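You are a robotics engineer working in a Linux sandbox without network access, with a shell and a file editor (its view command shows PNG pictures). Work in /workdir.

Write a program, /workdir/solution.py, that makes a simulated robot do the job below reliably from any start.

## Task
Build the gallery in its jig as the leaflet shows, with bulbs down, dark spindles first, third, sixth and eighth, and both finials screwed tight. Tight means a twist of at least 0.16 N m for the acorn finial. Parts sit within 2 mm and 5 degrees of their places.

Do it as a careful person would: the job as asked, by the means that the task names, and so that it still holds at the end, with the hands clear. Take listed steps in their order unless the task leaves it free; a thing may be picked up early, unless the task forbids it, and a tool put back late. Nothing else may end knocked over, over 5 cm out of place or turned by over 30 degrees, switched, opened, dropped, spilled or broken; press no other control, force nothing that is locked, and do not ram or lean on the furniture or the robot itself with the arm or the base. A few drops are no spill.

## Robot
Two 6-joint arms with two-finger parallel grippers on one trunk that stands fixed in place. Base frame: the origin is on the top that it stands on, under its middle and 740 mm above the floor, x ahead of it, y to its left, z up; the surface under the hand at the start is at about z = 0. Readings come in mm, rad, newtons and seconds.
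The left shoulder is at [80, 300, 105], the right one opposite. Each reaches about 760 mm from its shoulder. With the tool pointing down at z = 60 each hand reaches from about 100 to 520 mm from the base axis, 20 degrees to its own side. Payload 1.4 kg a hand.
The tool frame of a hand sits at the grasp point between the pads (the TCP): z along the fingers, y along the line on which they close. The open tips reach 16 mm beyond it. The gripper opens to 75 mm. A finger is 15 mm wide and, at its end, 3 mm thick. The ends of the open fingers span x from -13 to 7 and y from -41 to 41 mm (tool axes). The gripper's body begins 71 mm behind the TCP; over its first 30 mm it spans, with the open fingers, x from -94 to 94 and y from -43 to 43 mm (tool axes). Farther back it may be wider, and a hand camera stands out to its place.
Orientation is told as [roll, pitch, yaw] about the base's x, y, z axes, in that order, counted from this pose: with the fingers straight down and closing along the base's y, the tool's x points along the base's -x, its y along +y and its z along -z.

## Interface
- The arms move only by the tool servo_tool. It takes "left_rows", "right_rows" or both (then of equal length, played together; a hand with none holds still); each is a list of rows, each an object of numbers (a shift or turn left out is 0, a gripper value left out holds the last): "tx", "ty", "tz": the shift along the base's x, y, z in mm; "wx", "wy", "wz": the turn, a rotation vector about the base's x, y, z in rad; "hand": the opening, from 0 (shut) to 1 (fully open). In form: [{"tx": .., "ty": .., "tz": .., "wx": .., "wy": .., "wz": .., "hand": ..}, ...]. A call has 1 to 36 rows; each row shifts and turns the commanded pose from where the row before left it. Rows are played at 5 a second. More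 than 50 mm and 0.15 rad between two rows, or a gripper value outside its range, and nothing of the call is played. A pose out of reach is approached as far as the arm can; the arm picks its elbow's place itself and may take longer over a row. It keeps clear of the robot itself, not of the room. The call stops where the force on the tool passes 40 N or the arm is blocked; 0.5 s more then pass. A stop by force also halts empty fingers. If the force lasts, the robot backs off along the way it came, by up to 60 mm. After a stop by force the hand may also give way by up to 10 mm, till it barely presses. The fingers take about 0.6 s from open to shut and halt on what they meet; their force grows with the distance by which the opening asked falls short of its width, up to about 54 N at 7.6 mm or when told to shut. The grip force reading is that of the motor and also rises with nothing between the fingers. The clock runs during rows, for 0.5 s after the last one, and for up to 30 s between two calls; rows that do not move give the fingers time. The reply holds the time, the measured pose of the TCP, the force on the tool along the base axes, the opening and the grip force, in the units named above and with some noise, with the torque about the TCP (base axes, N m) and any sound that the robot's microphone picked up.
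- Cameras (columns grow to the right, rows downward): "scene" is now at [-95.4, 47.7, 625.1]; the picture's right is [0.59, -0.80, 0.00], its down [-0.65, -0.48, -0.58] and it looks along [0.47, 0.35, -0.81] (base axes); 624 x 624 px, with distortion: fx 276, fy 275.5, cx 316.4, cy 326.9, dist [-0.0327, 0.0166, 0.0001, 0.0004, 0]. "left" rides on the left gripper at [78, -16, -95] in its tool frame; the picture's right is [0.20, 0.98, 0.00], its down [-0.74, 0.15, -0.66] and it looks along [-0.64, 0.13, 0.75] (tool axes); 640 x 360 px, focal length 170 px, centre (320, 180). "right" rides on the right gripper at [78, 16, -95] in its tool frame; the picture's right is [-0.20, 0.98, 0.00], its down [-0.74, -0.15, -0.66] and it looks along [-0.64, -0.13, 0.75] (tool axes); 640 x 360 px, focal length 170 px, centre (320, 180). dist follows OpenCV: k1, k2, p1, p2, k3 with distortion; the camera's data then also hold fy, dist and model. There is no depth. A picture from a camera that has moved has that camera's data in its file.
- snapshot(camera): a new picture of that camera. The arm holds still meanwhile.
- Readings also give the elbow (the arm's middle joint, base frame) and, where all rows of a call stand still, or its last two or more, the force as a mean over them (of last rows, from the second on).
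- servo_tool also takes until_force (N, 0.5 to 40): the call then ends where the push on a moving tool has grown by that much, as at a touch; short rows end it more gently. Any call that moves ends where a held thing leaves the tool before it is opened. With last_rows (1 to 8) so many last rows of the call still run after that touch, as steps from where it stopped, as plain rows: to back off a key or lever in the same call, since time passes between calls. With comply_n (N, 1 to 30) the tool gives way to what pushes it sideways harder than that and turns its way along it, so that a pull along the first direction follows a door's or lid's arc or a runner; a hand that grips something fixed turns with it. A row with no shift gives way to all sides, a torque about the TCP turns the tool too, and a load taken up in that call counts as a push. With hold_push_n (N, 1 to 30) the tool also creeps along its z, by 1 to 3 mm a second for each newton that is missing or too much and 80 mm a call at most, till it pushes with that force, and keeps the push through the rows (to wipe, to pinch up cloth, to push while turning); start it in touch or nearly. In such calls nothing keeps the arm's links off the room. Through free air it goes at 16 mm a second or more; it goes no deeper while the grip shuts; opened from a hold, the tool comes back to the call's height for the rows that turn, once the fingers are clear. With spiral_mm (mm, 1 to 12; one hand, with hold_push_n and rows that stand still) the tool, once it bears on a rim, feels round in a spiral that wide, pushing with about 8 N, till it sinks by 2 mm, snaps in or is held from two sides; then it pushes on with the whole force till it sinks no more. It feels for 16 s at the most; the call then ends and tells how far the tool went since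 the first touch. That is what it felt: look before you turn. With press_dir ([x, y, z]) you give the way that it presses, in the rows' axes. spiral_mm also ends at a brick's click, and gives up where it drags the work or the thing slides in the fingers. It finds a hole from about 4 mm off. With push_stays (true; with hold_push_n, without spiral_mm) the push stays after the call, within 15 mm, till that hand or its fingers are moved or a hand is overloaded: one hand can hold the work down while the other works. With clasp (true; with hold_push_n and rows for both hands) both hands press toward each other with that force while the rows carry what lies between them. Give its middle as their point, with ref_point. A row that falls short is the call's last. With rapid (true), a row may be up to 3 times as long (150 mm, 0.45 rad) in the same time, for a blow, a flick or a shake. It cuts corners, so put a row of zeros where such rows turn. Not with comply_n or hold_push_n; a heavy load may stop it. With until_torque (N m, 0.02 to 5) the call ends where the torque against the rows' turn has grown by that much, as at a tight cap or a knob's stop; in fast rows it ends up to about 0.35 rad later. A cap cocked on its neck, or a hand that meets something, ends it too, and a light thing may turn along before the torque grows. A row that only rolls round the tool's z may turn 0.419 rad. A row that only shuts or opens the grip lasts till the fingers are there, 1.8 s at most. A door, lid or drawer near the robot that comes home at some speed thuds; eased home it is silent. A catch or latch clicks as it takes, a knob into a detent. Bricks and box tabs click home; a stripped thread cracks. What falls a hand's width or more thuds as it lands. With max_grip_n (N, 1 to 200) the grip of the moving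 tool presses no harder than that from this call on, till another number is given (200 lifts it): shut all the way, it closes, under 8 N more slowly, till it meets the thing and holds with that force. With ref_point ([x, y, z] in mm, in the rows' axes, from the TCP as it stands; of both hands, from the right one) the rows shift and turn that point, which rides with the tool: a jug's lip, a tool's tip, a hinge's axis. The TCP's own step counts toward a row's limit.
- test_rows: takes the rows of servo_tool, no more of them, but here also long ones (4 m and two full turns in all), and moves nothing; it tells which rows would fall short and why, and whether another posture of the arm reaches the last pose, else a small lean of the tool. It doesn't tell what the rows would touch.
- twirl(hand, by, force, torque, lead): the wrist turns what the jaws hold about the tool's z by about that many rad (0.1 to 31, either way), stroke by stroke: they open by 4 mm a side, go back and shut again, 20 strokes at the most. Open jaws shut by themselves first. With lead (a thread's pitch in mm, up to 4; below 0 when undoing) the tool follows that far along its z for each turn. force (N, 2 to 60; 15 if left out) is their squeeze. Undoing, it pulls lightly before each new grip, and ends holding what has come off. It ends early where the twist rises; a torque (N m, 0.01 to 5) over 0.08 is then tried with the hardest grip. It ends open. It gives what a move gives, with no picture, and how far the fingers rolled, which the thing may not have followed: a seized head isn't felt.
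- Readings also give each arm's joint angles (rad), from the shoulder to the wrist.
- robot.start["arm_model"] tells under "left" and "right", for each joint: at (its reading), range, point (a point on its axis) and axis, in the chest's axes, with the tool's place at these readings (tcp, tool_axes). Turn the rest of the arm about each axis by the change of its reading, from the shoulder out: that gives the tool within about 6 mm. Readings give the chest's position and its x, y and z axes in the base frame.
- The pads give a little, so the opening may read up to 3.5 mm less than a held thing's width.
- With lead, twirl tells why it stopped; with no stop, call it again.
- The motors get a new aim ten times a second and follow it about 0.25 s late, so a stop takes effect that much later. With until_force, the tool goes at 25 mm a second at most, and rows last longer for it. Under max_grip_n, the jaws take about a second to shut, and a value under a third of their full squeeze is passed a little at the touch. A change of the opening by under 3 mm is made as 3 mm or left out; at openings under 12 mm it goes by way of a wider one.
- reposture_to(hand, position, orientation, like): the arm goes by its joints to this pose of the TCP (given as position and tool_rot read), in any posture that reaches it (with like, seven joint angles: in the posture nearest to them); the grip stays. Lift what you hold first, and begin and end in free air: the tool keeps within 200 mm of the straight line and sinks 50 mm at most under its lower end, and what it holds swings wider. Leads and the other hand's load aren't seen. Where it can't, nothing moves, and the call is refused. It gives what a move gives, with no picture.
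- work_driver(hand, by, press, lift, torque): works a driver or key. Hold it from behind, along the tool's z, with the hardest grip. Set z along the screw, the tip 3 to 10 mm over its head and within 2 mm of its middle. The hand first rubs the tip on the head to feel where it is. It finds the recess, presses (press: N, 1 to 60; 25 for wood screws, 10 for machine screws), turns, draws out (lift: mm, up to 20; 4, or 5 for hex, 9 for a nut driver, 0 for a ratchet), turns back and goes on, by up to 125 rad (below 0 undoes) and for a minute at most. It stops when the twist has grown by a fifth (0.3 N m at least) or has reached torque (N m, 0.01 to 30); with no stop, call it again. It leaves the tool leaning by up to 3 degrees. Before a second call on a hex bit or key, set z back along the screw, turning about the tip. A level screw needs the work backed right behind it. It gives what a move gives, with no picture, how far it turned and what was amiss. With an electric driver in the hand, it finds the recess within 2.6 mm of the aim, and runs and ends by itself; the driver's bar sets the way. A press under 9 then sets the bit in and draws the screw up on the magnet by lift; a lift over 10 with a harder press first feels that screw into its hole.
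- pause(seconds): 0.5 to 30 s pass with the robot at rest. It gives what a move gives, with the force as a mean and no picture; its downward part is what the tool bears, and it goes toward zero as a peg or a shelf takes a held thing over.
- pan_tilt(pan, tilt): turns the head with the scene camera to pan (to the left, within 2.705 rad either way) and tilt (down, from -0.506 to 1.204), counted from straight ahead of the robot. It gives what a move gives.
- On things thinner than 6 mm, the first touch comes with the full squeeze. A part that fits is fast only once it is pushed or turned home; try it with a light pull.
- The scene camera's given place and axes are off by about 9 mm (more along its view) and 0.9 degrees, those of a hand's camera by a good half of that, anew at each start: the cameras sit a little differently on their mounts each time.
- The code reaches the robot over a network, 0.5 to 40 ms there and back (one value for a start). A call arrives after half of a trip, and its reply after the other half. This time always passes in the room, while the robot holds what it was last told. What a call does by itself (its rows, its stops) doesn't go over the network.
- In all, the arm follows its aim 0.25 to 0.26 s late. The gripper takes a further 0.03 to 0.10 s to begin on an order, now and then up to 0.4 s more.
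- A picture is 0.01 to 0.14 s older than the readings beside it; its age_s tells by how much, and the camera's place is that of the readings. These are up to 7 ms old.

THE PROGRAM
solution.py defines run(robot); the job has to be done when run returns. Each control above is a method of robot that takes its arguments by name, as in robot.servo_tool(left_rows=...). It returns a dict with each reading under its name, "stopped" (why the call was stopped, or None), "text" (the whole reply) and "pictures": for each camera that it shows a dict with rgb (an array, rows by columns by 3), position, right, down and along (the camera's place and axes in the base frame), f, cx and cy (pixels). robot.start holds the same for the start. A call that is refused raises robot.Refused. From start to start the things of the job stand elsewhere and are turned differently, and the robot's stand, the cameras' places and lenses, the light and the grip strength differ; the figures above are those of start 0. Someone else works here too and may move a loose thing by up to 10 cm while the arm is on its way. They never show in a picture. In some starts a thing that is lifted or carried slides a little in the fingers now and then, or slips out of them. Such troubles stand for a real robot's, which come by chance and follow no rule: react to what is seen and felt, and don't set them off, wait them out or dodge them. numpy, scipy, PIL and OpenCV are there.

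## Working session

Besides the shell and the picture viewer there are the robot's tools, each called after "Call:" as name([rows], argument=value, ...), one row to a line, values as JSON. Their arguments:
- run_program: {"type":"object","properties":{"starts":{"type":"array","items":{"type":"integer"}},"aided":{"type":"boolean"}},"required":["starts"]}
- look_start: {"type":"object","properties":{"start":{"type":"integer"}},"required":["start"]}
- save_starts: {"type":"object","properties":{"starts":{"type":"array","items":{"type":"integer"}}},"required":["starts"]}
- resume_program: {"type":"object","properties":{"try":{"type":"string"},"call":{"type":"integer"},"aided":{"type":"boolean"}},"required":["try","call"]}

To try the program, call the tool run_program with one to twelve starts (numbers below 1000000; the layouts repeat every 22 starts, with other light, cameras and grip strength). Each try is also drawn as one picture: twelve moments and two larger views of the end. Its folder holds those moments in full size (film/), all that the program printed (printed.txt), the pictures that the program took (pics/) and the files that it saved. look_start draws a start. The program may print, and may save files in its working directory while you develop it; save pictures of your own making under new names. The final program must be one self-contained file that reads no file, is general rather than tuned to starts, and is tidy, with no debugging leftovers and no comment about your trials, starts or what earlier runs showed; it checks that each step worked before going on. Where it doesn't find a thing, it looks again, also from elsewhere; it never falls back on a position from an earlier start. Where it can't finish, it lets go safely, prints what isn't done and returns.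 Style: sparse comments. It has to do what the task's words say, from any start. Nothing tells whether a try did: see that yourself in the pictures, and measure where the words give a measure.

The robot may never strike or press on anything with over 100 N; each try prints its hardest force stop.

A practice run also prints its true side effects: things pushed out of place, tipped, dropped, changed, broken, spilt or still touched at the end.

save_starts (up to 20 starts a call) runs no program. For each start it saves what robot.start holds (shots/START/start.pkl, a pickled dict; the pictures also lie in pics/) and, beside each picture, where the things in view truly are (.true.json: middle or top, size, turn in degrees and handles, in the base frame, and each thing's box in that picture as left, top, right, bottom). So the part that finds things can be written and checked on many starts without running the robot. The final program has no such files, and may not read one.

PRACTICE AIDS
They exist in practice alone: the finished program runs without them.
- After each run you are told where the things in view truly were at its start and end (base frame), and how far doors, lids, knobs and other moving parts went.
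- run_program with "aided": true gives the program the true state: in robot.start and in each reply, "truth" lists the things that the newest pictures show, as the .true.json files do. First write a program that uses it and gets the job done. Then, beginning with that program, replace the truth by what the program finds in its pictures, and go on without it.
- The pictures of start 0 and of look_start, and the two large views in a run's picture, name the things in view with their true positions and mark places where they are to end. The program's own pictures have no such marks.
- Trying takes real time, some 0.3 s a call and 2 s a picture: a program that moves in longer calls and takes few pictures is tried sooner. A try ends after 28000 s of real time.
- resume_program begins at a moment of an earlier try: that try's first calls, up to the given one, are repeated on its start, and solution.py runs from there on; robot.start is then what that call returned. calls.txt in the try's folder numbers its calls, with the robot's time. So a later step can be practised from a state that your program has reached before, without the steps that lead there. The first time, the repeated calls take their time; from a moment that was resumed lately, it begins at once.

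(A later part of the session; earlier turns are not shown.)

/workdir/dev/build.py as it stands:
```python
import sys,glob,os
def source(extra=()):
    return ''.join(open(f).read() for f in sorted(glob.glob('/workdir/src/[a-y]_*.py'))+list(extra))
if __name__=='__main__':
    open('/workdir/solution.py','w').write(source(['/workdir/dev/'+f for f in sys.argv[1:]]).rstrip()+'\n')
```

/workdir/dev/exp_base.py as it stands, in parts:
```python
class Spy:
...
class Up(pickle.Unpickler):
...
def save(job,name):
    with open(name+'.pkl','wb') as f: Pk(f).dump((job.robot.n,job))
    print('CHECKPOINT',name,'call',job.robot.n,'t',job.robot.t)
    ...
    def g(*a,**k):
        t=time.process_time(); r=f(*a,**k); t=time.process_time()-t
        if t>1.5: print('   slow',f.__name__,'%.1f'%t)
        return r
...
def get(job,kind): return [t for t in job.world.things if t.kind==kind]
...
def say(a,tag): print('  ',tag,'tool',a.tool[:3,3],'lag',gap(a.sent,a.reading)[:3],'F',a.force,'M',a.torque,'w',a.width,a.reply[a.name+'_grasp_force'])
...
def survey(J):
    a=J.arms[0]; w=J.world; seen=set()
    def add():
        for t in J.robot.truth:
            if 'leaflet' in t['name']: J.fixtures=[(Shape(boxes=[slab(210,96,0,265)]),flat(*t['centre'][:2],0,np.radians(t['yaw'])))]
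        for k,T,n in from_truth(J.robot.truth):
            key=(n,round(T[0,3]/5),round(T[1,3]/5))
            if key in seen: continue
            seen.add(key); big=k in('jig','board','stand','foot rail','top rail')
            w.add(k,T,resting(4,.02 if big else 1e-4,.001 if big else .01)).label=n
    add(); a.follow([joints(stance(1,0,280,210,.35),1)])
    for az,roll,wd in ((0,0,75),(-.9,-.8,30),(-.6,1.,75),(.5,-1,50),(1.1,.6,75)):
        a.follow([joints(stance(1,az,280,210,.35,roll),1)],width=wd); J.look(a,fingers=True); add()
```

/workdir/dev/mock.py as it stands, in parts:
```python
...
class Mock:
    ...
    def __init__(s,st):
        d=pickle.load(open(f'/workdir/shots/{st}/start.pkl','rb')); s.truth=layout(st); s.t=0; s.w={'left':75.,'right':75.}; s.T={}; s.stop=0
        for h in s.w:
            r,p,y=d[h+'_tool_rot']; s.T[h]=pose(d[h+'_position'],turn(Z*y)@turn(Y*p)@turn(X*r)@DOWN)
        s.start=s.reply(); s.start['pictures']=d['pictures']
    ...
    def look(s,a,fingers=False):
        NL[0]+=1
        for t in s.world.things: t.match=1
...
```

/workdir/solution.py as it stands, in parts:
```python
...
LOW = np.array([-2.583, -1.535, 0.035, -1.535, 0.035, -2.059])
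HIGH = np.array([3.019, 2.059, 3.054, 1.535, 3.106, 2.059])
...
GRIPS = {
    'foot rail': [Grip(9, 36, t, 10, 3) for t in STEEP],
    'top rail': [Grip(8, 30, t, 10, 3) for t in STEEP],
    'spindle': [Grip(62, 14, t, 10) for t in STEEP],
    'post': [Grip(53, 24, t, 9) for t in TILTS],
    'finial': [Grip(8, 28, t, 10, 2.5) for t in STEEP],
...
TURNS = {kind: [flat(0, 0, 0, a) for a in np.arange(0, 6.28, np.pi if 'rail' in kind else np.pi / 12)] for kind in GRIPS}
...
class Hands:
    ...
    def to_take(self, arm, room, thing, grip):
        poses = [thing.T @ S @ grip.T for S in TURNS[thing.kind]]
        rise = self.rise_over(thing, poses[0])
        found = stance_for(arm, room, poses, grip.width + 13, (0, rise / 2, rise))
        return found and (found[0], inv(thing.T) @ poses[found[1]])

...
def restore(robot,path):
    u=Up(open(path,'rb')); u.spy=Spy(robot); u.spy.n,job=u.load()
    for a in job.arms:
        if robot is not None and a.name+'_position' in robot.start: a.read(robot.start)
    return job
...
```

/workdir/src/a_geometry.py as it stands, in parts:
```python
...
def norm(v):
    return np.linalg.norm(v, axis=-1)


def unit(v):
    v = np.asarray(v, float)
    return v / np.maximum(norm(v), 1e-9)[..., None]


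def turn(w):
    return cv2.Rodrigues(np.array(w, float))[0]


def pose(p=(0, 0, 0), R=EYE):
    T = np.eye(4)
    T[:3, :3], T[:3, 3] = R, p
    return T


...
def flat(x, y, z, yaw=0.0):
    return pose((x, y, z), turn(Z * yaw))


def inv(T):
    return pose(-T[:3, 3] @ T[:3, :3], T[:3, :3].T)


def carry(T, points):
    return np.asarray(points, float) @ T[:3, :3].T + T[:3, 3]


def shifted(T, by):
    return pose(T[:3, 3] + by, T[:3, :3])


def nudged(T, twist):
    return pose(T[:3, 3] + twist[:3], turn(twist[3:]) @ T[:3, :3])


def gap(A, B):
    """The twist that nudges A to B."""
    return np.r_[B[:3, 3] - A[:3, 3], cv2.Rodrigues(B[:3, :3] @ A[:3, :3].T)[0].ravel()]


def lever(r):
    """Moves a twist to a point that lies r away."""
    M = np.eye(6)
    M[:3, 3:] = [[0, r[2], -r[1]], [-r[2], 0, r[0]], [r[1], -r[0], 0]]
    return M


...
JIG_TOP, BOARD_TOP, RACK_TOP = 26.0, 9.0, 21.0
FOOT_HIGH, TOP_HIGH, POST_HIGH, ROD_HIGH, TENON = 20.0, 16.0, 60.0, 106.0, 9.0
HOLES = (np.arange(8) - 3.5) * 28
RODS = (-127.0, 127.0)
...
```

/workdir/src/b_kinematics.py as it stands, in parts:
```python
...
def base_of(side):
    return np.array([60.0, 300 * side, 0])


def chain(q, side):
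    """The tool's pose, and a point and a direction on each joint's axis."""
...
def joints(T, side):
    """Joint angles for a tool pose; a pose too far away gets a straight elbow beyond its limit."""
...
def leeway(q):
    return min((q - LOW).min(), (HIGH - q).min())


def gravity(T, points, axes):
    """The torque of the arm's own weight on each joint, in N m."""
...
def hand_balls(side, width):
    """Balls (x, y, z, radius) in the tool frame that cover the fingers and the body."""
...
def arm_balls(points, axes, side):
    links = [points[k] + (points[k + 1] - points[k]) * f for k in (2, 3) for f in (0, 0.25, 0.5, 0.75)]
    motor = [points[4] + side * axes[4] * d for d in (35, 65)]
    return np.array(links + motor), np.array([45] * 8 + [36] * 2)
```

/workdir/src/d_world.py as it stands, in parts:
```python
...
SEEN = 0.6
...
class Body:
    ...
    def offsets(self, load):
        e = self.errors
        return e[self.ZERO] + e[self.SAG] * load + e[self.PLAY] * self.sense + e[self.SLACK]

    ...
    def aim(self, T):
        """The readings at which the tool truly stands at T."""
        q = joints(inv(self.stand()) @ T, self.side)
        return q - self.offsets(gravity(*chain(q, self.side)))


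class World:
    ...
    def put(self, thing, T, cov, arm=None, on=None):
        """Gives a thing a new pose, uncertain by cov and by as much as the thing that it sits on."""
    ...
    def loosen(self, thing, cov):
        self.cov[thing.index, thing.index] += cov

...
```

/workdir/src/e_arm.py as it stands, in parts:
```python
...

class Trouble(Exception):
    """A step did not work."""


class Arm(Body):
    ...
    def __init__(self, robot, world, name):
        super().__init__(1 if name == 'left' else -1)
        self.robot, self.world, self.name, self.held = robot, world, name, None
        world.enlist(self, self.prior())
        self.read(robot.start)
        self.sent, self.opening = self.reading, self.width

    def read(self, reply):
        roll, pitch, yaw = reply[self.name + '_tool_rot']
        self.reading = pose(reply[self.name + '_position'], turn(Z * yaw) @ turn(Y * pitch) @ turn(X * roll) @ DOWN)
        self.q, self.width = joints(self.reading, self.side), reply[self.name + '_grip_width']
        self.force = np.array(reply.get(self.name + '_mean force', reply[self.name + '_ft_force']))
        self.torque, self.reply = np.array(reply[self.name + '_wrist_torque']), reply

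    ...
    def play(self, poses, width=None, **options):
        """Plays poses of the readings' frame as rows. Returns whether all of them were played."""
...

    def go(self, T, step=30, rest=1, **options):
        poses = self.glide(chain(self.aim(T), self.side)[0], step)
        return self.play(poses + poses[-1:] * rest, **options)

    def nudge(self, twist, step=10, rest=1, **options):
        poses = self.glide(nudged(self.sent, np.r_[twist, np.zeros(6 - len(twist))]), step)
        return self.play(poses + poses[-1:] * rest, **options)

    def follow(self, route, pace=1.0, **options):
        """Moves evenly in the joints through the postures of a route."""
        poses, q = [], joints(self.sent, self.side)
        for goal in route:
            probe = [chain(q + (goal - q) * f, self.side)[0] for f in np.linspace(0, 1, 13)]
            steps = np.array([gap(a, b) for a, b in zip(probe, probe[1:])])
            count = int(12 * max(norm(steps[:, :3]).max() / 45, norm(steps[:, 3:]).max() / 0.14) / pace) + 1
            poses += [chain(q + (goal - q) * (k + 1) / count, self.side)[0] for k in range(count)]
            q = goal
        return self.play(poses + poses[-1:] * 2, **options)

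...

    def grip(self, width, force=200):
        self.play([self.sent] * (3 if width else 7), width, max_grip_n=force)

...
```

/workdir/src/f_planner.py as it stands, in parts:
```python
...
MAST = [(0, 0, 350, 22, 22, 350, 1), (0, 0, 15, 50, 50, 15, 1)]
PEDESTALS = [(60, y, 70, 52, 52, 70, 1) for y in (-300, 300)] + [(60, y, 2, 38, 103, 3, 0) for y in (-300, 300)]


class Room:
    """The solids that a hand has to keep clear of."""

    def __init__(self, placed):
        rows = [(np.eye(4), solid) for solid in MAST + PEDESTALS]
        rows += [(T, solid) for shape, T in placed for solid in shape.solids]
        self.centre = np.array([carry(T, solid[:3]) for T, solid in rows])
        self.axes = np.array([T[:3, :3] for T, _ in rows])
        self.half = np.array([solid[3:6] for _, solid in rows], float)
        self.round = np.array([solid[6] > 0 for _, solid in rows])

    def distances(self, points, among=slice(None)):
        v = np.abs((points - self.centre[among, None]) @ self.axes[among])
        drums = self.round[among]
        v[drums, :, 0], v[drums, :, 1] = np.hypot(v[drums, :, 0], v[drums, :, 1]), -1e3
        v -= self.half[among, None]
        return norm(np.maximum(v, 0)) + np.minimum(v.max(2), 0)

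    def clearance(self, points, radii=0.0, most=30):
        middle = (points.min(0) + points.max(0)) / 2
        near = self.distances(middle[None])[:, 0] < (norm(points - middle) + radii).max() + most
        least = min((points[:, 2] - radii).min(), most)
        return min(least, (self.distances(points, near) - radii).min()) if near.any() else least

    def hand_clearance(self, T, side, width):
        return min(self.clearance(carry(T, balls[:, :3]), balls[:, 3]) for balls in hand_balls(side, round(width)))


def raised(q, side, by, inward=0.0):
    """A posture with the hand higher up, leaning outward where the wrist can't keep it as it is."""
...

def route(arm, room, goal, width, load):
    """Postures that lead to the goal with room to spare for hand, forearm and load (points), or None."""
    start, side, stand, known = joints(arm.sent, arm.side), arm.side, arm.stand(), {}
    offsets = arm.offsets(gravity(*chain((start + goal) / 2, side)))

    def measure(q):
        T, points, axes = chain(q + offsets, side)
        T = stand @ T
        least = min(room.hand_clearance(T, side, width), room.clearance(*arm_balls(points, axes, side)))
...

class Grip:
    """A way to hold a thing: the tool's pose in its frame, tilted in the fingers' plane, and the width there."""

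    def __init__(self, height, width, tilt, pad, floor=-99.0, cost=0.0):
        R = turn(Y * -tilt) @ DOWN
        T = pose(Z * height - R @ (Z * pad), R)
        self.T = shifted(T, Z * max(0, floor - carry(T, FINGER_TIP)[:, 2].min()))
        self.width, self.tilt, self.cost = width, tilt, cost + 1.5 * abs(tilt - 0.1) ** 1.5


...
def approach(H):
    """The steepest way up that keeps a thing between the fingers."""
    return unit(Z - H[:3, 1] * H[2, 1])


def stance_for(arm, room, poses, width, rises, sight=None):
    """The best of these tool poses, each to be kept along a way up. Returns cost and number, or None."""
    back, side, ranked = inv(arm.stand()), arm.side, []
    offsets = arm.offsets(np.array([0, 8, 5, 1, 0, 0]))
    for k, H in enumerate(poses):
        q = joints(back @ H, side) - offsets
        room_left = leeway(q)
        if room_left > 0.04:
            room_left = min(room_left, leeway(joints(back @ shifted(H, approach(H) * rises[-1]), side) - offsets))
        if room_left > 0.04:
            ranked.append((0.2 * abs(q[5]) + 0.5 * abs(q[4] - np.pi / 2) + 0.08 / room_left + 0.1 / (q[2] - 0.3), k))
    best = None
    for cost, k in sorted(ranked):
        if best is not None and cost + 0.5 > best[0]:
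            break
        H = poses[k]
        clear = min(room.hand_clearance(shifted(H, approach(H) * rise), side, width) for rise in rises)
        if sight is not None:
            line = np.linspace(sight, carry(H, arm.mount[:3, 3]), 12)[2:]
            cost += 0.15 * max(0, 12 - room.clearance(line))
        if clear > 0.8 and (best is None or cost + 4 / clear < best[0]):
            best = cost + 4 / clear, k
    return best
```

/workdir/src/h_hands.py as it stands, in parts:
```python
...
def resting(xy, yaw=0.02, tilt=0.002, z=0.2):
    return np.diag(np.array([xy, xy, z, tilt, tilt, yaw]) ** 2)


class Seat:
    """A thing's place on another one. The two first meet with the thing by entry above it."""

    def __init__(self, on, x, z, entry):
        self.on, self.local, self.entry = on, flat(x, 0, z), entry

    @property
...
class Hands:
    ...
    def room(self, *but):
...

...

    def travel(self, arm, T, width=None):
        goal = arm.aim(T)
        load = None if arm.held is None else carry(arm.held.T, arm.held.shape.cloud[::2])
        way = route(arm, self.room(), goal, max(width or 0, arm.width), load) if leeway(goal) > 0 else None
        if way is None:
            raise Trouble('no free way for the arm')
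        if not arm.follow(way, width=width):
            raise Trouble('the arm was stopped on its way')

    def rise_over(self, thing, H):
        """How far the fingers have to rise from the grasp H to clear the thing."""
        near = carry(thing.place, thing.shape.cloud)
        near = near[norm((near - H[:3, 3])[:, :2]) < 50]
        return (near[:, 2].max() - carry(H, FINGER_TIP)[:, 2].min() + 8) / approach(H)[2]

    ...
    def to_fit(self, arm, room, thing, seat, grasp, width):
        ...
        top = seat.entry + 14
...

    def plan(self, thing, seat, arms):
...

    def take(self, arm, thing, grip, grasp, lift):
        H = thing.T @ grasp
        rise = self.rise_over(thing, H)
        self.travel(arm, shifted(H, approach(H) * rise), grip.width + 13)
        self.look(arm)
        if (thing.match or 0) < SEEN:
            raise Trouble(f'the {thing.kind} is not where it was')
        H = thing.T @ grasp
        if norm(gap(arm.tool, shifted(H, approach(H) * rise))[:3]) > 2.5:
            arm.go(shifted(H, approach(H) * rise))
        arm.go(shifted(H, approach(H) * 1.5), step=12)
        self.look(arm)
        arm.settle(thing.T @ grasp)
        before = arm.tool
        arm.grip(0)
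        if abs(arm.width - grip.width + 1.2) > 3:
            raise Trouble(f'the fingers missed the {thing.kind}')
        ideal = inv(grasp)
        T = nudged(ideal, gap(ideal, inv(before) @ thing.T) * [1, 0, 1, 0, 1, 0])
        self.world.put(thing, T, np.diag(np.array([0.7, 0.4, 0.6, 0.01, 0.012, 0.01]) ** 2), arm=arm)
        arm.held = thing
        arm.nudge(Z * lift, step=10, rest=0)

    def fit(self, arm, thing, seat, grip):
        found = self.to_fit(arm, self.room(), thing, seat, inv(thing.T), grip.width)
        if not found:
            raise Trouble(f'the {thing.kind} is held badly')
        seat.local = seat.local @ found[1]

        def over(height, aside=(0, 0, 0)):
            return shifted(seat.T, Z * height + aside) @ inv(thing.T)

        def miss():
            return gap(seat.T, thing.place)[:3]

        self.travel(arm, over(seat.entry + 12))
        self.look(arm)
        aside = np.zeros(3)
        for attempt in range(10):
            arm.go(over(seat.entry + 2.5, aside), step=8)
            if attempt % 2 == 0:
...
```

```bash
cd /workdir; python - <<'E'
import re
p='src/f_planner.py'; s=open(p).read()
a=s.index('def route('); b=s.index('class Grip:')
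s=s[:a]+'''def route(arm, room, goal, widths, load):
    """Three legs of postures (up, across, down) with room to spare for hand, forearm and load, or None."""
    start, side, stand = joints(arm.sent, arm.side), arm.side, arm.stand()

    def measure(q):
        T, points, axes = chain(q + arm.offsets(gravity(*chain(q, side))), side)
        T = stand @ T
        spare = [room.hand_clearance(T, side, width, 50) for width in widths]
        spare += [room.clearance(*arm_balls(points, axes, side), 50)]
        return min(spare + [room.clearance(carry(T, points), 0, 50) for points in load])

    def passes(a, b, wanted):
        probe = [chain(q, side)[0] for q in np.linspace(a, b, 5)]
        sweep = 4 * max(norm(g[:3]) + 90 * norm(g[3:]) for g in map(gap, probe, probe[1:])) + 1e-6
        share = 0.0
        while share < 1:
            spare = measure(a + (b - a) * share) - wanted
            if spare < 0:
                return False
            share += (spare + 4) / sweep
        return True

    def ladder(q):
        rungs = [(q, measure(q))]
        for lift in LIFTS:
            up = raised(q, side, *lift)
            if not passes(rungs[-1][0], up, min(rungs[0][1] - 2.5, 5)):
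                break
            rungs.append((up, measure(up)))
        return rungs

    ups, downs = ladder(start), ladder(goal)
    pairs = sorted(product(range(len(ups)), range(len(downs))), key=lambda ij: sum(ij) + max(ij))
    for wanted, (i, j) in product((22, 12), pairs):
        if min(ups[i][1], downs[j][1]) > wanted + 2 and passes(ups[i][0], downs[j][0], wanted):
            return [q for q, _ in ups[1:i + 1]], [downs[j][0]], [q for q, _ in downs[:j]][::-1]
    return None


'''+s[b:]
s=s.replace('''    def hand_clearance(self, T, side, width):
        return min(self.clearance(carry(T, balls[:, :3]), balls[:, 3]) for balls in hand_balls(side, round(width)))''','''    def hand_clearance(self, T, side, width, most=30):
        return min(self.clearance(carry(T, balls[:, :3]), balls[:, 3], most) for balls in hand_balls(side, round(width)))''')
s=s.replace('''

class Room:''','''LIFTS = [(25, 0), (55, 0), (90, 0), (130, 0), (180, 0), (200, 100), (250, 180)]


class Room:''',1).replace("for y in (-300, 300)]\nLIFTS","for y in (-300, 300)]\nLIFTS")
open(p,'w').write(s)

p='src/e_arm.py'; s=open(p).read()
a=s.index('    def follow('); b=s.index('    def grip(')
s=s[:a]+'''    def follow(self, postures, pace=1.0, **options):
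        """Moves through these postures, easing in and out."""
        ends = [joints(self.sent, self.side), *postures]
        path = np.vstack([np.linspace(a, b, 12, endpoint=False) for a, b in zip(ends, postures)] + [ends[-1]])
        probe = [chain(q, self.side)[0] for q in path]
        steps = np.array([gap(a, b) for a, b in zip(probe, probe[1:])])
        rows = np.r_[0, np.cumsum(np.maximum(norm(steps[:, :3]) / 44, norm(steps[:, 3:]) / 0.135) / pace + 1e-9)]
        k = np.arange(int(rows[-1]) + 3)
        done = np.cumsum(np.minimum(np.minimum(k + 1, len(k) - k) / 3, 1))
        return self.play([chain([np.interp(s, rows, angles) for angles in path.T], self.side)[0]
                          for s in done * rows[-1] / done[-1]], **options)

    def steer(self, T, **options):
        """Goes to T with the allowance for the joints' friction, and learns that anew."""
        ok = self.go(nudged(T, self.allowance), **options)
        miss = gap(self.tool, T)
        self.allowance = np.clip(self.allowance + 0.6 * miss, -ALLOWANCE, ALLOWANCE)
        return miss if ok else None

'''+s[b:]
s=s.replace('''        self.sent, self.opening = self.reading, self.width
''','''        self.sent, self.opening, self.allowance = self.reading, self.width, np.zeros(6)
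''')
s=s.replace('''class Trouble(''','''ALLOWANCE = np.array([3, 3, 3, 0.015, 0.015, 0.02])


class Trouble(''')
s=s.replace("def go(self, T, step=30, rest=1,","def go(self, T, step=15, rest=0,").replace("def nudge(self, twist, step=10, rest=1,","def nudge(self, twist, step=10, rest=0,")
open(p,'w').write(s)

p='src/h_hands.py'; s=open(p).read()
a=s.index('    def travel('); b=s.index('    def rise_over(')
s=s[:a]+'''    def travel(self, arm, T, width=None):
        goal = arm.aim(T)
        load = [] if arm.held is None else [carry(arm.held.T, arm.held.shape.cloud[::2])]
        legs = leeway(goal) > 0 and route(arm, self.room(), goal, {round(width or arm.width), round(arm.width)}, load)
        if not legs:
            raise Trouble('no free way for the arm')
        for postures, pace, opening in zip(legs, (0.8, 1, 0.7), (None, width, None)):
            if postures and not arm.follow(postures, pace, width=opening):
                raise Trouble('the arm was stopped on its way')
        arm.allowance = np.zeros(6)

'''+s[b:]
a=s.index('    def take(')
s=s[:a]+'''    def take(self, arm, thing, grip, grasp, lift):
        def over(height):
            return shifted(thing.T @ grasp, approach(thing.T @ grasp) * height)

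        rise = self.rise_over(thing, over(0))
        self.travel(arm, over(rise), grip.width + 13)
        self.look(arm)
        if (thing.match or 0) < SEEN:
            raise Trouble(f'the {thing.kind} is not where it was')
        if norm(gap(arm.tool, over(rise))[:3]) > 2.5:
            arm.go(over(rise))
        arm.steer(over(3), step=10)
        self.look(arm)
        for _ in range(3):
            if norm(arm.steer(over(0))[:3]) < 0.9:
                break
        before = arm.tool
        arm.grip(0)
        if abs(arm.width - grip.width + 1.2) > 3:
            raise Trouble(f'the fingers missed the {thing.kind}')
        ideal = inv(grasp)
        T = nudged(ideal, gap(ideal, inv(before) @ thing.T) * [1, 0, 1, 0, 1, 0])
        self.world.put(thing, T, np.diag(np.array([0.7, 0.4, 0.6, 0.01, 0.012, 0.01]) ** 2), arm=arm)
        arm.held = thing
        arm.nudge(Z * lift)

    def slacken(self, thing, mm, rad):
        """Allows for a held thing having slid and swung between the pads."""
        M = lever(thing.T[:3, 3] - Z * 9)
        self.world.loosen(thing, M @ np.diag(np.array([mm, 0, mm, rad / 10, rad, rad / 10]) ** 2) @ M.T)

    def fit(self, arm, thing, seat, grip):
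        found = self.to_fit(arm, self.room(), thing, seat, inv(thing.T), grip.width)
        if not found:
            raise Trouble(f'the {thing.kind} is held badly')
        seat.local = seat.local @ found[1]

        def over(height, aside=(0, 0, 0)):
            return shifted(seat.T, Z * height + aside) @ inv(thing.T)

        def miss():
            return gap(seat.T, thing.place)[:3]

        def off(aside):
            points = seat.touch + Z * 0
            return norm((carry(thing.place, points) - carry(seat.T, points) - aside)[:, :2]).max()

        self.travel(arm, over(seat.entry + 12))
        self.look(arm)
        for attempt in range(10):
            aside = np.zeros(3) if attempt < 2 else turn(Z * attempt * 2.4)[:, 0] * 0.55 * np.sqrt(attempt)
            arm.steer(over(seat.entry + 4.5, aside), step=5)
            self.look(arm)
            for k in range(5):
                arm.steer(over(seat.entry + 2, aside))
                if off(aside) < 0.7:
                    break
            before = gap(seat.T, thing.place) * [1, 1, 1, 1e3, 1e3, 1e3]
            arm.go(nudged(over(seat.entry - 4, aside), arm.allowance), step=2)
            print('   attempt', attempt, k, aside, before - np.r_[Z * seat.entry, 0, 0, 0], miss() - Z * seat.entry, arm.force)
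            if miss()[2] < seat.entry - 2.6:
                break
            self.slacken(thing, 0.4, 0.02)
        else:
            raise Trouble(f'the {thing.kind} does not go in')
        return over, miss

    def let_go(self, arm, thing, T, cov, width, on=None):
        H = arm.tool
        rise = self.rise_over(thing, H)
        arm.grip(width)
        arm.held = None
        self.world.put(thing, T, cov, on=on)
        arm.nudge(approach(H) * rise)
'''
s=s.replace('''    def __init__(self, on, x, z, entry):
        self.on, self.local, self.entry = on, flat(x, 0, z), entry
''','''    def __init__(self, on, x, z, entry, touch=(0,)):
        self.on, self.local, self.entry, self.touch = on, flat(x, 0, z), entry, np.outer(touch, X)
''')
open(p,'w').write(s)
E
sed -n 1,12p src/f_planner.py
sed -i 's/a.follow(\[joints(stance(1,0,280,210,.35),1)\])/a.follow([joints(stance(1,0,280,210,.35),1)])/' dev/exp_base.py
cat > dev/exp4.py <<'E'
def place(J,t,seat,cov,lift=20):
    t0=time.process_time(); cost,a,grip,grasp=J.plan(t,seat,J.arms[:1]); print('PLAN',t.kind,'%.2f'%cost,'tilt %.0f'%np.degrees(grip.tilt),'%.1fs'%(time.process_time()-t0))
    J.take(a,t,grip,grasp,lift); say(a,'taken'); over,miss=J.fit(a,t,seat,grip)
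    if seat.entry>20:
        a.go(over(12),step=8); say(a,'nearly'); print(miss())
    a.go(over(-2),step=3); say(a,'home'); print('   miss',miss())
    J.let_go(a,t,seat.T,cov,grip.width+7,seat.on); J.look(a); print('   off',gap(seat.T,t.T)*[1,1,1,1e3,1e3,1e3])
def run(robot):
    J=Hands(Spy(robot)); survey(J); foot,jig=get(J,'foot rail')[0],get(J,'jig')[0]
    place(J,foot,Seat(jig,0,JIG_TOP,9,RODS),resting(.6,.005)); save(J,'foot')
    pools={c:[t for t in get(J,'spindle') if c in t.label] for c in('dark','pale')}
    for k,x in enumerate(HOLES):
        place(J,pools['dark' if k in(0,2,5,7) else 'pale'].pop(),Seat(foot,x,FOOT_HIGH-TENON,TENON),resting(.4,1e-4,.02))
    save(J,'spindles')
    for t,x in zip(get(J,'post'),RODS):
        place(J,t,Seat(foot,x,FOOT_HIGH,ROD_HIGH-FOOT_HIGH),resting(.4,1e-4,.01))
    save(J,'posts')
    place(J,get(J,'top rail')[0],Seat(foot,0,80,26,RODS),resting(.4,.003,.003))
    save(J,'top')
E
python dev/build.py devlib.py exp_base.py exp4.py; time python dev/mock.py 13 3 | grep -v "^   \|^\[" | tail -50
```

```text
# ---------------------------------------------------------------- planning

MAST = [(0, 0, 350, 22, 22, 350, 1), (0, 0, 15, 50, 50, 15, 1)]
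PEDESTALS = [(60, y, 70, 52, 52, 70, 1) for y in (-300, 300)] + [(60, y, 2, 38, 103, 3, 0) for y in (-300, 300)]
LIFTS = [(25, 0), (55, 0), (90, 0), (130, 0), (180, 0), (200, 100), (250, 180)]


class Room:
    """The solids that a hand has to keep clear of."""

    def __init__(self, placed):
        rows = [(np.eye(4), solid) for solid in MAST + PEDESTALS]
===== 13
PLAN foot rail 3.06 tilt 0 0.0s
CHECKPOINT foot call 21 t 38.09999999999999
PLAN spindle 2.26 tilt 20 0.1s
PLAN spindle 2.23 tilt 20 0.1s
PLAN spindle 2.13 tilt 10 0.1s
PLAN spindle 2.12 tilt 20 0.1s
PLAN spindle 2.17 tilt 10 0.1s
PLAN spindle 2.14 tilt 10 0.1s
PLAN spindle 2.18 tilt 10 0.1s
PLAN spindle 2.42 tilt 20 0.1s
CHECKPOINT spindles call 141 t 203.69999999999803
PLAN post 2.61 tilt 20 0.1s
PLAN post 2.40 tilt 20 0.1s
CHECKPOINT posts call 174 t 252.3999999999962
PLAN top rail 3.22 tilt 10 0.0s
CHECKPOINT top call 191 t 276.0999999999953
time 276.0999999999953 looks 65
===== 3
PLAN foot rail 3.00 tilt 0 0.0s
CHECKPOINT foot call 21 t 38.29999999999998
PLAN spindle 2.29 tilt 10 0.1s
PLAN spindle 2.23 tilt 20 0.1s
PLAN spindle 2.12 tilt 10 0.1s
PLAN spindle 2.17 tilt 10 0.1s
PLAN spindle 2.18 tilt 10 0.1s
PLAN spindle 2.20 tilt 10 0.1s
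PLAN spindle 2.23 tilt 10 0.1s
PLAN spindle 2.54 tilt 20 0.2s
CHECKPOINT spindles call 141 t 202.4999999999981
PLAN post 2.63 tilt 20 0.1s
PLAN post 2.30 tilt 20 0.1s
CHECKPOINT posts call 174 t 252.99999999999616Traceback (most recent call last):
  File "/workdir/dev/mock.py", line 43, in <module>
    print('=====',st); m=Mock(int(st)); run(m); print('time',m.t,'looks',NL[0])
                                        ~~~^^^
  File "<string>", line 1170, in run
  File "<string>", line 1154, in place
  File "<string>", line 986, in plan
Trouble: no grasp for the top rail

real	0m6.217s
user	0m6.290s
sys	0m0.086s
```

```bash
cd /workdir; cat > dev/dbg1.py <<'E'
import sys; sys.path.insert(0,'/workdir/dev')
exec(open('/workdir/solution.py').read())
class R: start={}; Refused=Exception
J=restore(R,'/tmp/mock/posts.pkl'); a=J.arms[0]; foot=get(J,'foot rail')[0]; t=get(J,'top rail')[0]
seat=Seat(foot,0,80,26); print(t.T, seat.T)
for g in GRIPS['top rail']:
    print(np.degrees(g.tilt), J.to_take(a,J.room(),t,g) and 1, J.to_fit(a,J.room(t),t,seat,g.T,g.width) and 1, [a.aim(seat.T@S@g.T) for S in TURNS['top rail']],[a.aim(t.T@S@g.T) for S in TURNS['top rail']])
print(LOW,HIGH)
E
python dev/dbg1.py
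```

```text
[[  1.   0.   0. 235.]
 [  0.   1.   0. 625.]
 [  0.   0.   1.   9.]
 [  0.   0.   0.   1.]] [[  0.  -1.   0. 235.]
 [  1.   0.   0. 330.]
 [  0.   0.   1. 106.]
 [  0.   0.   0.   1.]]
-29.999999999999996 1 None [array([-0.73, -0.02,  2.04,  1.48,  1.19,  0.77]), array([ 0.5 , -0.19,  2.18,  1.41,  2.03, -1.  ])] [array([-0.82,  0.88,  1.14,  1.49,  1.95, -0.75]), array([-1.42,  0.33,  2.02,  0.7 ,  1.05,  1.74])]
-20.0 1 None [array([-0.64, -0.14,  2.05,  1.43,  1.29,  0.9 ]), array([ 0.39, -0.28,  2.16,  1.39,  1.9 , -1.16])] [array([-0.87,  0.73,  1.3 ,  1.33,  1.84, -0.83]), array([-1.35,  0.31,  1.95,  0.78,  1.23,  1.81])]
-10.0 1 None [array([-0.54, -0.24,  2.07,  1.39,  1.42,  1.03]), array([ 0.25, -0.34,  2.14,  1.38,  1.74, -1.32])] [array([-0.92,  0.61,  1.44,  1.19,  1.71, -0.91]), array([-1.27,  0.32,  1.88,  0.88,  1.4 ,  1.88])]
0.0 1 None [array([-0.4 , -0.32,  2.08,  1.37,  1.57,  1.17]), array([ 0.08, -0.37,  2.12,  1.39,  1.57, -1.49])] [array([-0.98,  0.5 ,  1.56,  1.06,  1.57, -0.98]), array([-1.19,  0.35,  1.79,  0.99,  1.57,  1.95])]
10.0 1 None [array([-0.24, -0.37,  2.09,  1.37,  1.74,  1.33]), array([-0.1 , -0.37,  2.09,  1.43,  1.4 , -1.67])] [array([-1.05,  0.41,  1.68,  0.95,  1.42, -1.04]), array([-1.11,  0.41,  1.68,  1.12,  1.73,  2.04])]
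20.0 1 None [array([-0.06, -0.38,  2.1 ,  1.39,  1.92,  1.5 ]), array([-0.27, -0.32,  2.06,  1.49,  1.23, -1.86])] [array([-1.12,  0.34,  1.78,  0.85,  1.25, -1.1 ]), array([-1.03,  0.5 ,  1.55,  1.26,  1.87,  2.14])]
29.999999999999996 1 None [array([ 0.11, -0.35,  2.1 ,  1.45,  2.1 ,  1.7 ]), array([-0.43, -0.24,  2.03,  1.58,  1.09, -2.06])] [array([-1.2 ,  0.29,  1.87,  0.76,  1.08, -1.15]), array([-0.97,  0.61,  1.41,  1.43,  2.  ,  2.25])]
40.0 1 None [array([ 0.28, -0.28,  2.11,  1.53,  2.24,  1.93]), array([-0.56, -0.14,  2.01,  1.68,  0.99, -2.26])] [array([-1.29,  0.27,  1.95,  0.68,  0.9 , -1.2 ]), array([-0.91,  0.74,  1.25,  1.61,  2.11,  2.37])]
50.0 None None [array([ 0.41, -0.18,  2.12,  1.65,  2.35,  2.17]), array([-0.66, -0.01,  1.99,  1.79,  0.92, -2.45])] [array([-1.36,  0.27,  2.02,  0.6 ,  0.72, -1.26]), array([-0.86,  0.89,  1.07,  1.83,  2.19,  2.5 ])]
[-2.58 -1.53  0.04 -1.53  0.04 -2.06] [3.02 2.06 3.05 1.53 3.11 2.06]
```

```bash
cd /workdir; python - <<'E'
p='src/a_geometry.py'; s=open(p).read()
s=s.replace('''def gap(A, B):''','''def about(point, w):
    R = turn(w)
    return pose(point - R @ point, R)


def gap(A, B):''')
open(p,'w').write(s)
p='src/e_arm.py'; s=open(p).read()
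s=s.replace('''    def steer(''','''    def eased(self, T, pivot):
        """T, leaning outward about the pivot as far as the wrist needs at that height."""
        axis = unit(np.cross(pivot - base_of(self.side), Z))
        for _ in range(5):
            T = about(pivot, axis * max(0, self.aim(T)[3] - HIGH[3] + 0.035)) @ T
        return T

    def steer(''')
open(p,'w').write(s)
p='src/f_planner.py'; s=open(p).read()
a=s.index('        room_left = leeway(q)'); b=s.index('    best = None\n    for cost, k')
s=s[:a]+'''        if leeway(q) > 0.04:
            up = joints(back @ shifted(H, approach(H) * rises[-1]), side) - offsets
            excess = max(0, up[3] - HIGH[3] + 0.15)
            up[3] -= excess
            spare = min(leeway(q), leeway(up))
            if spare > 0.04 and excess < 0.3:
                strain = 0.2 * abs(q[5]) + 0.5 * abs(q[4] - np.pi / 2) + 0.1 / (q[2] - 0.3)
                ranked.append((strain + 0.08 / spare + 5 * excess, k))
'''+s[b:]
open(p,'w').write(s)
p='src/h_hands.py'; s=open(p).read()
s=s.replace('''            return shifted(thing.T @ grasp, approach(thing.T @ grasp) * height)
''','''            H = shifted(thing.T @ grasp, approach(thing.T @ grasp) * height)
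            return arm.eased(H, H[:3, 3])
''')
s=s.replace('''            return shifted(seat.T, Z * height + aside) @ inv(thing.T)
''','''            T = shifted(seat.T, Z * height + aside)
            return arm.eased(T @ inv(thing.T), T[:3, 3])
''')
s=s.replace('''        arm.nudge(approach(H) * rise)
''','''        H = shifted(H, approach(H) * rise)
        arm.go(arm.eased(H, H[:3, 3]), step=10)
''')
open(p,'w').write(s)
E
python dev/build.py devlib.py exp_base.py exp4.py; time python dev/mock.py 13 3 | grep -v "^   \|^\[" | grep -v spindle
```

```text
===== 13
PLAN foot rail 3.06 tilt 0 0.0s
CHECKPOINT foot call 21 t 38.09999999999999
PLAN post 2.62 tilt 20 0.1s
PLAN post 2.40 tilt 20 0.1s
CHECKPOINT posts call 174 t 252.3999999999962
PLAN top rail 2.96 tilt 10 0.0s
CHECKPOINT top call 191 t 276.0999999999953
time 276.0999999999953 looks 65
===== 3
PLAN foot rail 3.00 tilt 0 0.0s
CHECKPOINT foot call 21 t 38.29999999999998
PLAN post 2.63 tilt 20 0.1s
PLAN post 2.30 tilt 20 0.1s
CHECKPOINT posts call 174 t 252.99999999999616
PLAN top rail 2.89 tilt 0 0.0s
CHECKPOINT top call 191 t 276.29999999999535
time 276.29999999999535 looks 130
real	0m7.070s
user	0m7.161s
sys	0m0.037s
```

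Call:
run_program(starts=[13,3], aided=true)

```text
start 13: the program ran to its end; ended at 360 s after 313 calls; force stops 1, the hardest at 44 N; side effects: none; picture: runs/012_start13/film.png
truly, at the start (base frame, mm): gallery jig middle [335.0, 330.0, 18.0], turned -90.0 degrees; gallery foot rail middle [335.0, 550.0, 62.0], turned 0.0 degrees; gallery top rail middle [384.0, 638.0, 17.0], turned 177.0 degrees; end post middle [245.0, 750.0, 39.0], turned 179.0 degrees; end post middle [347.0, 697.0, 39.0], turned -173.0 degrees; dark spindle middle [235.0, 90.0, 51.0], turned -90.0 degrees; dark spindle middle [290.0, 90.0, 51.0], turned -90.0 degrees; dark spindle middle [345.0, 90.0, 51.0], turned -90.0 degrees; dark spindle middle [400.0, 90.0, 51.0], turned -90.0 degrees; pale spindle middle [235.0, 15.0, 51.0], turned -90.0 degrees; pale spindle middle [290.0, 15.0, 51.0], turned -90.0 degrees; pale spindle middle [345.0, 15.0, 51.0], turned -90.0 degrees; pale spindle middle [400.0, 15.0, 51.0], turned -90.0 degrees; acorn finial middle [439.0, 734.0, 25.0], turned 87.0 degrees; acorn finial middle [490.0, 764.0, 25.0], turned 111.0 degrees; gallery leaflet middle [625.0, 330.0, 133.0], turned -90.0 degrees
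truly, at the end (base frame, mm): gallery jig middle [335.0, 330.0, 18.0], turned -90.0 degrees; gallery foot rail middle [335.0, 330.0, 79.0], turned 90.0 degrees; gallery top rail middle [335.0, 331.0, 114.0], turned -90.0 degrees; end post middle [335.0, 203.0, 76.0], turned 52.0 degrees; end post middle [335.0, 457.0, 76.0], turned -166.0 degrees; dark spindle middle [335.0, 428.0, 76.0], turned -20.0 degrees; dark spindle middle [335.0, 372.0, 76.0], turned -46.0 degrees; dark spindle middle [335.0, 288.0, 76.0], turned -59.0 degrees; dark spindle middle [335.0, 232.0, 76.0], turned -150.0 degrees; pale spindle middle [335.0, 400.0, 76.0], turned -34.0 degrees; pale spindle middle [335.0, 344.0, 76.0], turned -38.0 degrees; pale spindle middle [335.0, 316.0, 76.0], turned -51.0 degrees; pale spindle middle [335.0, 260.0, 76.0], turned -45.0 degrees; gallery leaflet middle [625.0, 330.0, 133.0], turned -90.0 degrees; right gallery parts board middle [335.0, 15.0, 11.0], turned -90.0 degrees; left gallery parts board middle [335.0, 645.0, 5.0], turned -90.0 degrees
3.89 174.63] lag [0. 0. 0.] F [-2.9 -0.9 -2. ] M [-0.1  -0.05  0.03] w 21.6 50.9
[ 7.93 -9.4  68.01]
   home tool [318.17 210.93 108.18] lag [1.27 0.5  3.05] F [-0.2 -2.7  2.4] M [-0.07 -0.03  0.04] w 21.6 51.1
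   miss [1.51 0.16 1.13]
look 57 [256] t298 [ 0.2 -0.1 -0.  -0.8 -0.1  0.8] ji92 fo76 po76 sp91 sp78 sp42 sp89 st96 
   off [ 0.16 -0.11  0.03 -0.49 -0.05  0.  ]
PLAN post 2.21 tilt 20 0.1s
look 58 [260] t305 [ 0.9 -0.2 -0.2 -1.8 -0.8  1.1] to85 po88 fi92 fi97 bo100 
look 59 [263] t307 [ 0.6 -0.1 -0.4 -0.3  0.6  1.3] to88 po81 fi79 fi100 bo100 
   taken tool [328.34 700.25  92.04] lag [-3.27  5.25 -1.02] F [-4.1 -6.7 -3.3] M [ 0.06 -0.01 -0.02] w 22.9 51.1
look 60 [272] t318 [ 0.   0.2 -0.1  0.6 -0.9  1.7] ji96 fo92 to89 *po71 sp81 sp74 fi80 bo100 [ 0.5 -0.4  0.2  7.6  6.8 -2.7]
look 61 [274] t319 [ 0.4 -0.3 -0.1 -0.4  0.4 -0.5] ji96 fo94 to88 *po71 sp79 sp84 fi84 bo100 [ 0.  -0.   0.   1.1  1.4 -0.4]
   attempt 0 3 [0. 0. 0.] [-0.15 -0.05  1.87 -8.52 -1.09  1.53] [-0.2  -0.43 -4.24] [ 0.6  0.7 -0.9]
   nearly tool [316.22 459.17 118.42] lag [-1.81  2.5  -1.09] F [3.  1.3 1.8] M [-0.01 -0.01 -0.01] w 22.9 51.2
[-1.44  0.52 11.01]
   home tool [316.16 459.18 106.83] lag [-1.54  1.98  1.27] F [-1.  -1.3  6.6] M [-0.1   0.12  0.01] w 22.9 51.7
   miss [-1.58  0.23 -0.6 ]
look 62 [284] t330 [ 0.5 -0.4 -0.  -0.   0.7 -0.5] ji84 fo81 to95 po89 sp87 sp87 fi78 fi92 bo100 
   off [-0.12 -0.22 -0.07  0.87  0.75  0.  ]
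CHECKPOINT posts call 284 t 329.5
PLAN top rail 3.42 tilt 10 0.0s
look 63 [288] t335 [ 0.9 -0.8 -0.6 -4.3 -1.9 -2.7] ji66 to77 fi100 bo100 
look 64 [291] t337 [ 0.7  0.   0.1 -1.9 -1.   1. ] ji93 to81 fi100 bo100 
   taken tool [365.5  641.89  48.39] lag [-2.8   2.97 -1.18] F [-3.3 -4.2 -2.3] M [ 0.05 -0.02 -0.03] w 29.4 50.6
look 65 [300] t349 [-0.2  0.4  0.   2.3  0.4  1.7] ji97 fo100 *to82 bo100 [-0.1 -0.5 -0.2 -4.4  3.4  4.9]
look 66 [302] t350 [ 0.2  0.3 -0.1 -0.1  0.4  2.3] ji95 fo100 *to87 bo100 [-0.1 -0.1 -0.3 -2.5  2.7 -0.3]
   attempt 0 4 [0. 0. 0.] [-0.45  0.66  0.78 -8.95  1.45  8.21] [-0.08  0.73 -3.5 ] [ 3.  -0.7  1.4]
   nearly tool [317.09 330.71 135.85] lag [-1.28  2.57 -0.3 ] F [ 4.1 -1.6  1.1] M [0.   0.02 0.09] w 29.4 50.7
[-1.    1.12 11.39]
   home tool [317.18 330.73 125.04] lag [-1.13  2.04  3.02] F [ 2.3 -1.  12.8] M [0.12 0.33 0.02] w 29.4 50.9
   miss [-0.71  1.07  0.57]
look 67 [313] t360 [ 0.2  0.2 -0.1  0.8  0.1  1.5] ji98 fo66 to75 bo100 
   off [-0.07 -0.08  0.04 -2.4   0.16 -0.09]
CHECKPOINT top call 313 t 360.5

start 3: the program ran to its end; ended at 358 s after 316 calls; force stops 0; side effects: none; picture: runs/012_start3/film.png
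truly, at the start (base frame, mm): gallery jig middle [235.0, 330.0, 18.0], turned -90.0 degrees; gallery foot rail middle [235.0, 550.0, 62.0], turned 0.0 degrees; gallery top rail middle [235.0, 625.0, 17.0], turned 0.0 degrees; end post middle [106.0, 746.0, 39.0], turned -26.0 degrees; end post middle [205.0, 762.0, 39.0], turned -96.0 degrees; dark spindle middle [148.0, 89.0, 51.0], turned -90.0 degrees; dark spindle middle [203.0, 88.0, 51.0], turned -90.0 degrees; dark spindle middle [258.0, 88.0, 51.0], turned -90.0 degrees; dark spindle middle [313.0, 88.0, 51.0], turned -90.0 degrees; pale spindle middle [147.0, 14.0, 51.0], turned -90.0 degrees; pale spindle middle [202.0, 13.0, 51.0], turned -90.0 degrees; pale spindle middle [257.0, 13.0, 51.0], turned -90.0 degrees; pale spindle middle [312.0, 13.0, 51.0], turned -90.0 degrees; acorn finial middle [349.0, 750.0, 25.0], turned -46.0 degrees; acorn finial middle [388.0, 677.0, 25.0], turned 133.0 degrees; gallery leaflet middle [525.0, 330.0, 133.0], turned -90.0 degrees
truly, at the end (base frame, mm): gallery jig middle [235.0, 330.0, 18.0], turned -90.0 degrees; gallery foot rail middle [235.0, 330.0, 79.0], turned 90.0 degrees; gallery top rail middle [235.0, 329.0, 114.0], turned 90.0 degrees; end post middle [235.0, 203.0, 76.0], turned -173.0 degrees; end post middle [235.0, 456.0, 76.0], turned -96.0 degrees; dark spindle middle [235.0, 428.0, 76.0], turned -15.0 degrees; dark spindle middle [235.0, 372.0, 76.0], turned -45.0 degrees; dark spindle middle [235.0, 288.0, 76.0], turned -45.0 degrees; dark spindle middle [235.0, 232.0, 76.0], turned -75.0 degrees; pale spindle middle [235.0, 400.0, 76.0], turned -14.0 degrees; pale spindle middle [235.0, 344.0, 76.0], turned -30.0 degrees; pale spindle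 middle [235.0, 316.0, 76.0], turned -45.0 degrees; pale spindle middle [235.0, 260.0, 76.0], turned -45.0 degrees; acorn finial middle [388.0, 677.0, 25.0], turned 133.0 degrees; gallery leaflet middle [525.0, 330.0, 133.0], turned -90.0 degrees; right gallery parts board middle [247.0, 13.0, 11.0], turned -90.0 degrees
 lag [ 1.6  -0.07  1.41] F [ 0.1 -1.6  1.7] M [0.06 0.01 0.02] w 21.2 58.1
[ 1.57  0.06 13.36]
   home tool [235.16 205.13 108.45] lag [ 1.07 -0.44  1.62] F [ 1.1 -0.4  6.8] M [0.06 0.11 0.01] w 21.2 58.3
   miss [ 1.09 -0.18 -0.37]
look 59 [264] t298 [-0.2 -0.4 -0.  -0.3 -1.3 -1.3] ji96 fo69 po80 sp95 sp85 sp93 sp92 st98 
   off [ 0.87 -0.17  0.12  1.22  2.26  0.  ]
PLAN post 2.34 tilt 20 0.1s
look 60 [268] t306 [-0.3  0.2 -0.5  1.   2.   3.4] po83 fi100 fi70 bo93 
look 61 [271] t308 [ 0.4 -0.2  0.4  0.6  1.  -0.3] po84 fi97 fi69 bo71 
   taken tool [199.3  763.33  92.78] lag [2.39 0.18 1.15] F [-1.1 -4.5 -2.2] M [ 0.07 -0.03  0.01] w 21.6 58.2
look 62 [280] t318 [-0.  -0.4  0.2  0.3  0.2 -3.6] ji96 fo97 to95 *po81 sp82 sp80 fi88 bo92 [-0.3  0.1 -0.5 -2.5 19.2  0.9]
look 63 [282] t319 [ 0.2  0.6 -0.3  0.5  0.8  2. ] ji96 fo98 to96 *po79 sp77 sp87 fi79 bo99 [ 0.1  0.   0.   0.4  4.4 -0.1]
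   attempt 0 1 [0. 0. 0.] [ 0.03  0.01  2.37 -1.86  2.76  0.73] [-0.44 -0.03 -4.15] [1.9 1.1 2.2]
   nearly tool [232.56 455.91 121.96] lag [ 1.09 -0.6   2.43] F [1.6 2.6 2.1] M [ 0.    0.   -0.01] w 21.4 58.1
[ 0.98  0.08 14.51]
   home tool [232.63 456.19 107.46] lag [ 1.19 -0.17  1.94] F [1.7 1.7 4.4] M [-0.03  0.02 -0.01] w 21.4 58.6
   miss [1.   0.39 0.01]
look 64 [290] t329 [-0.3 -0.1 -0.2  1.6  0.1 -0.4] ji90 fo85 to92 po85 sp90 sp74 sp88 fi85 bo98 
   off [ 0.11  0.03  0.03 -2.18 -6.85  0.  ]
CHECKPOINT posts call 290 t 328.7
PLAN top rail 3.86 tilt 0 0.0s
look 65 [294] t334 [ 0.6 -0.7  0.2 -1.   1.4 -0.2] ji69 fo32 to85 po77 fi100 bo100 
look 66 [297] t336 [ 0.6 -0.1 -0.  -0.2 -0.3  0.2] ji62 fo41 to82 po82 bo100 
   taken tool [231.58 628.99  43.9 ] lag [ 1.92 -0.64 -1.26] F [ 1.6  0.9 -3.1] M [ 0.03 -0.02  0.  ] w 29.6 57.6
look 67 [306] t348 [-0.1  0.3 -0.1  3.3 -0.   1.6] ji100 fo79 *to91 fi84 bo95 [ 0.  -0.2  0.1 -2.2  3.6  3.8]
look 68 [308] t349 [ 0.5 -0.  -0.  -0.2  0.7  0.1] ji99 fo31 *to93 fi89 bo100 [ 0.  -0.1 -0.  -1.1  1.5  0. ]
   attempt 0 1 [0. 0. 0.] [ 0.38 -0.4   2.13  0.25 -0.58  1.44] [ 0.25  0.42 -3.4 ] [ 2.  -0.3 -0.1]
   nearly tool [234.55 332.74 138.92] lag [ 0.71 -0.67  1.78] F [-0.4  2.2  1.9] M [-0.12  0.01 -0.03] w 29.6 58.0
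[ 0.53 -0.38 13.82]
   home tool [234.62 332.58 125.15] lag [ 0.69 -0.48  2.11] F [0.9 1.5 3.5] M [-0.14 -0.02 -0.05] w 29.6 58.3
   miss [ 0.55 -0.51  0.04]
look 69 [316] t358 [-0.1 -0.  -0.1  1.7 -1.4 -0.8] ji98 fo51 to80 fi100 bo100 
   off [ 0.42  0.03  0.06 -1.42  0.07 -3.04]
CHECKPOINT top call 316 t 357.7
```

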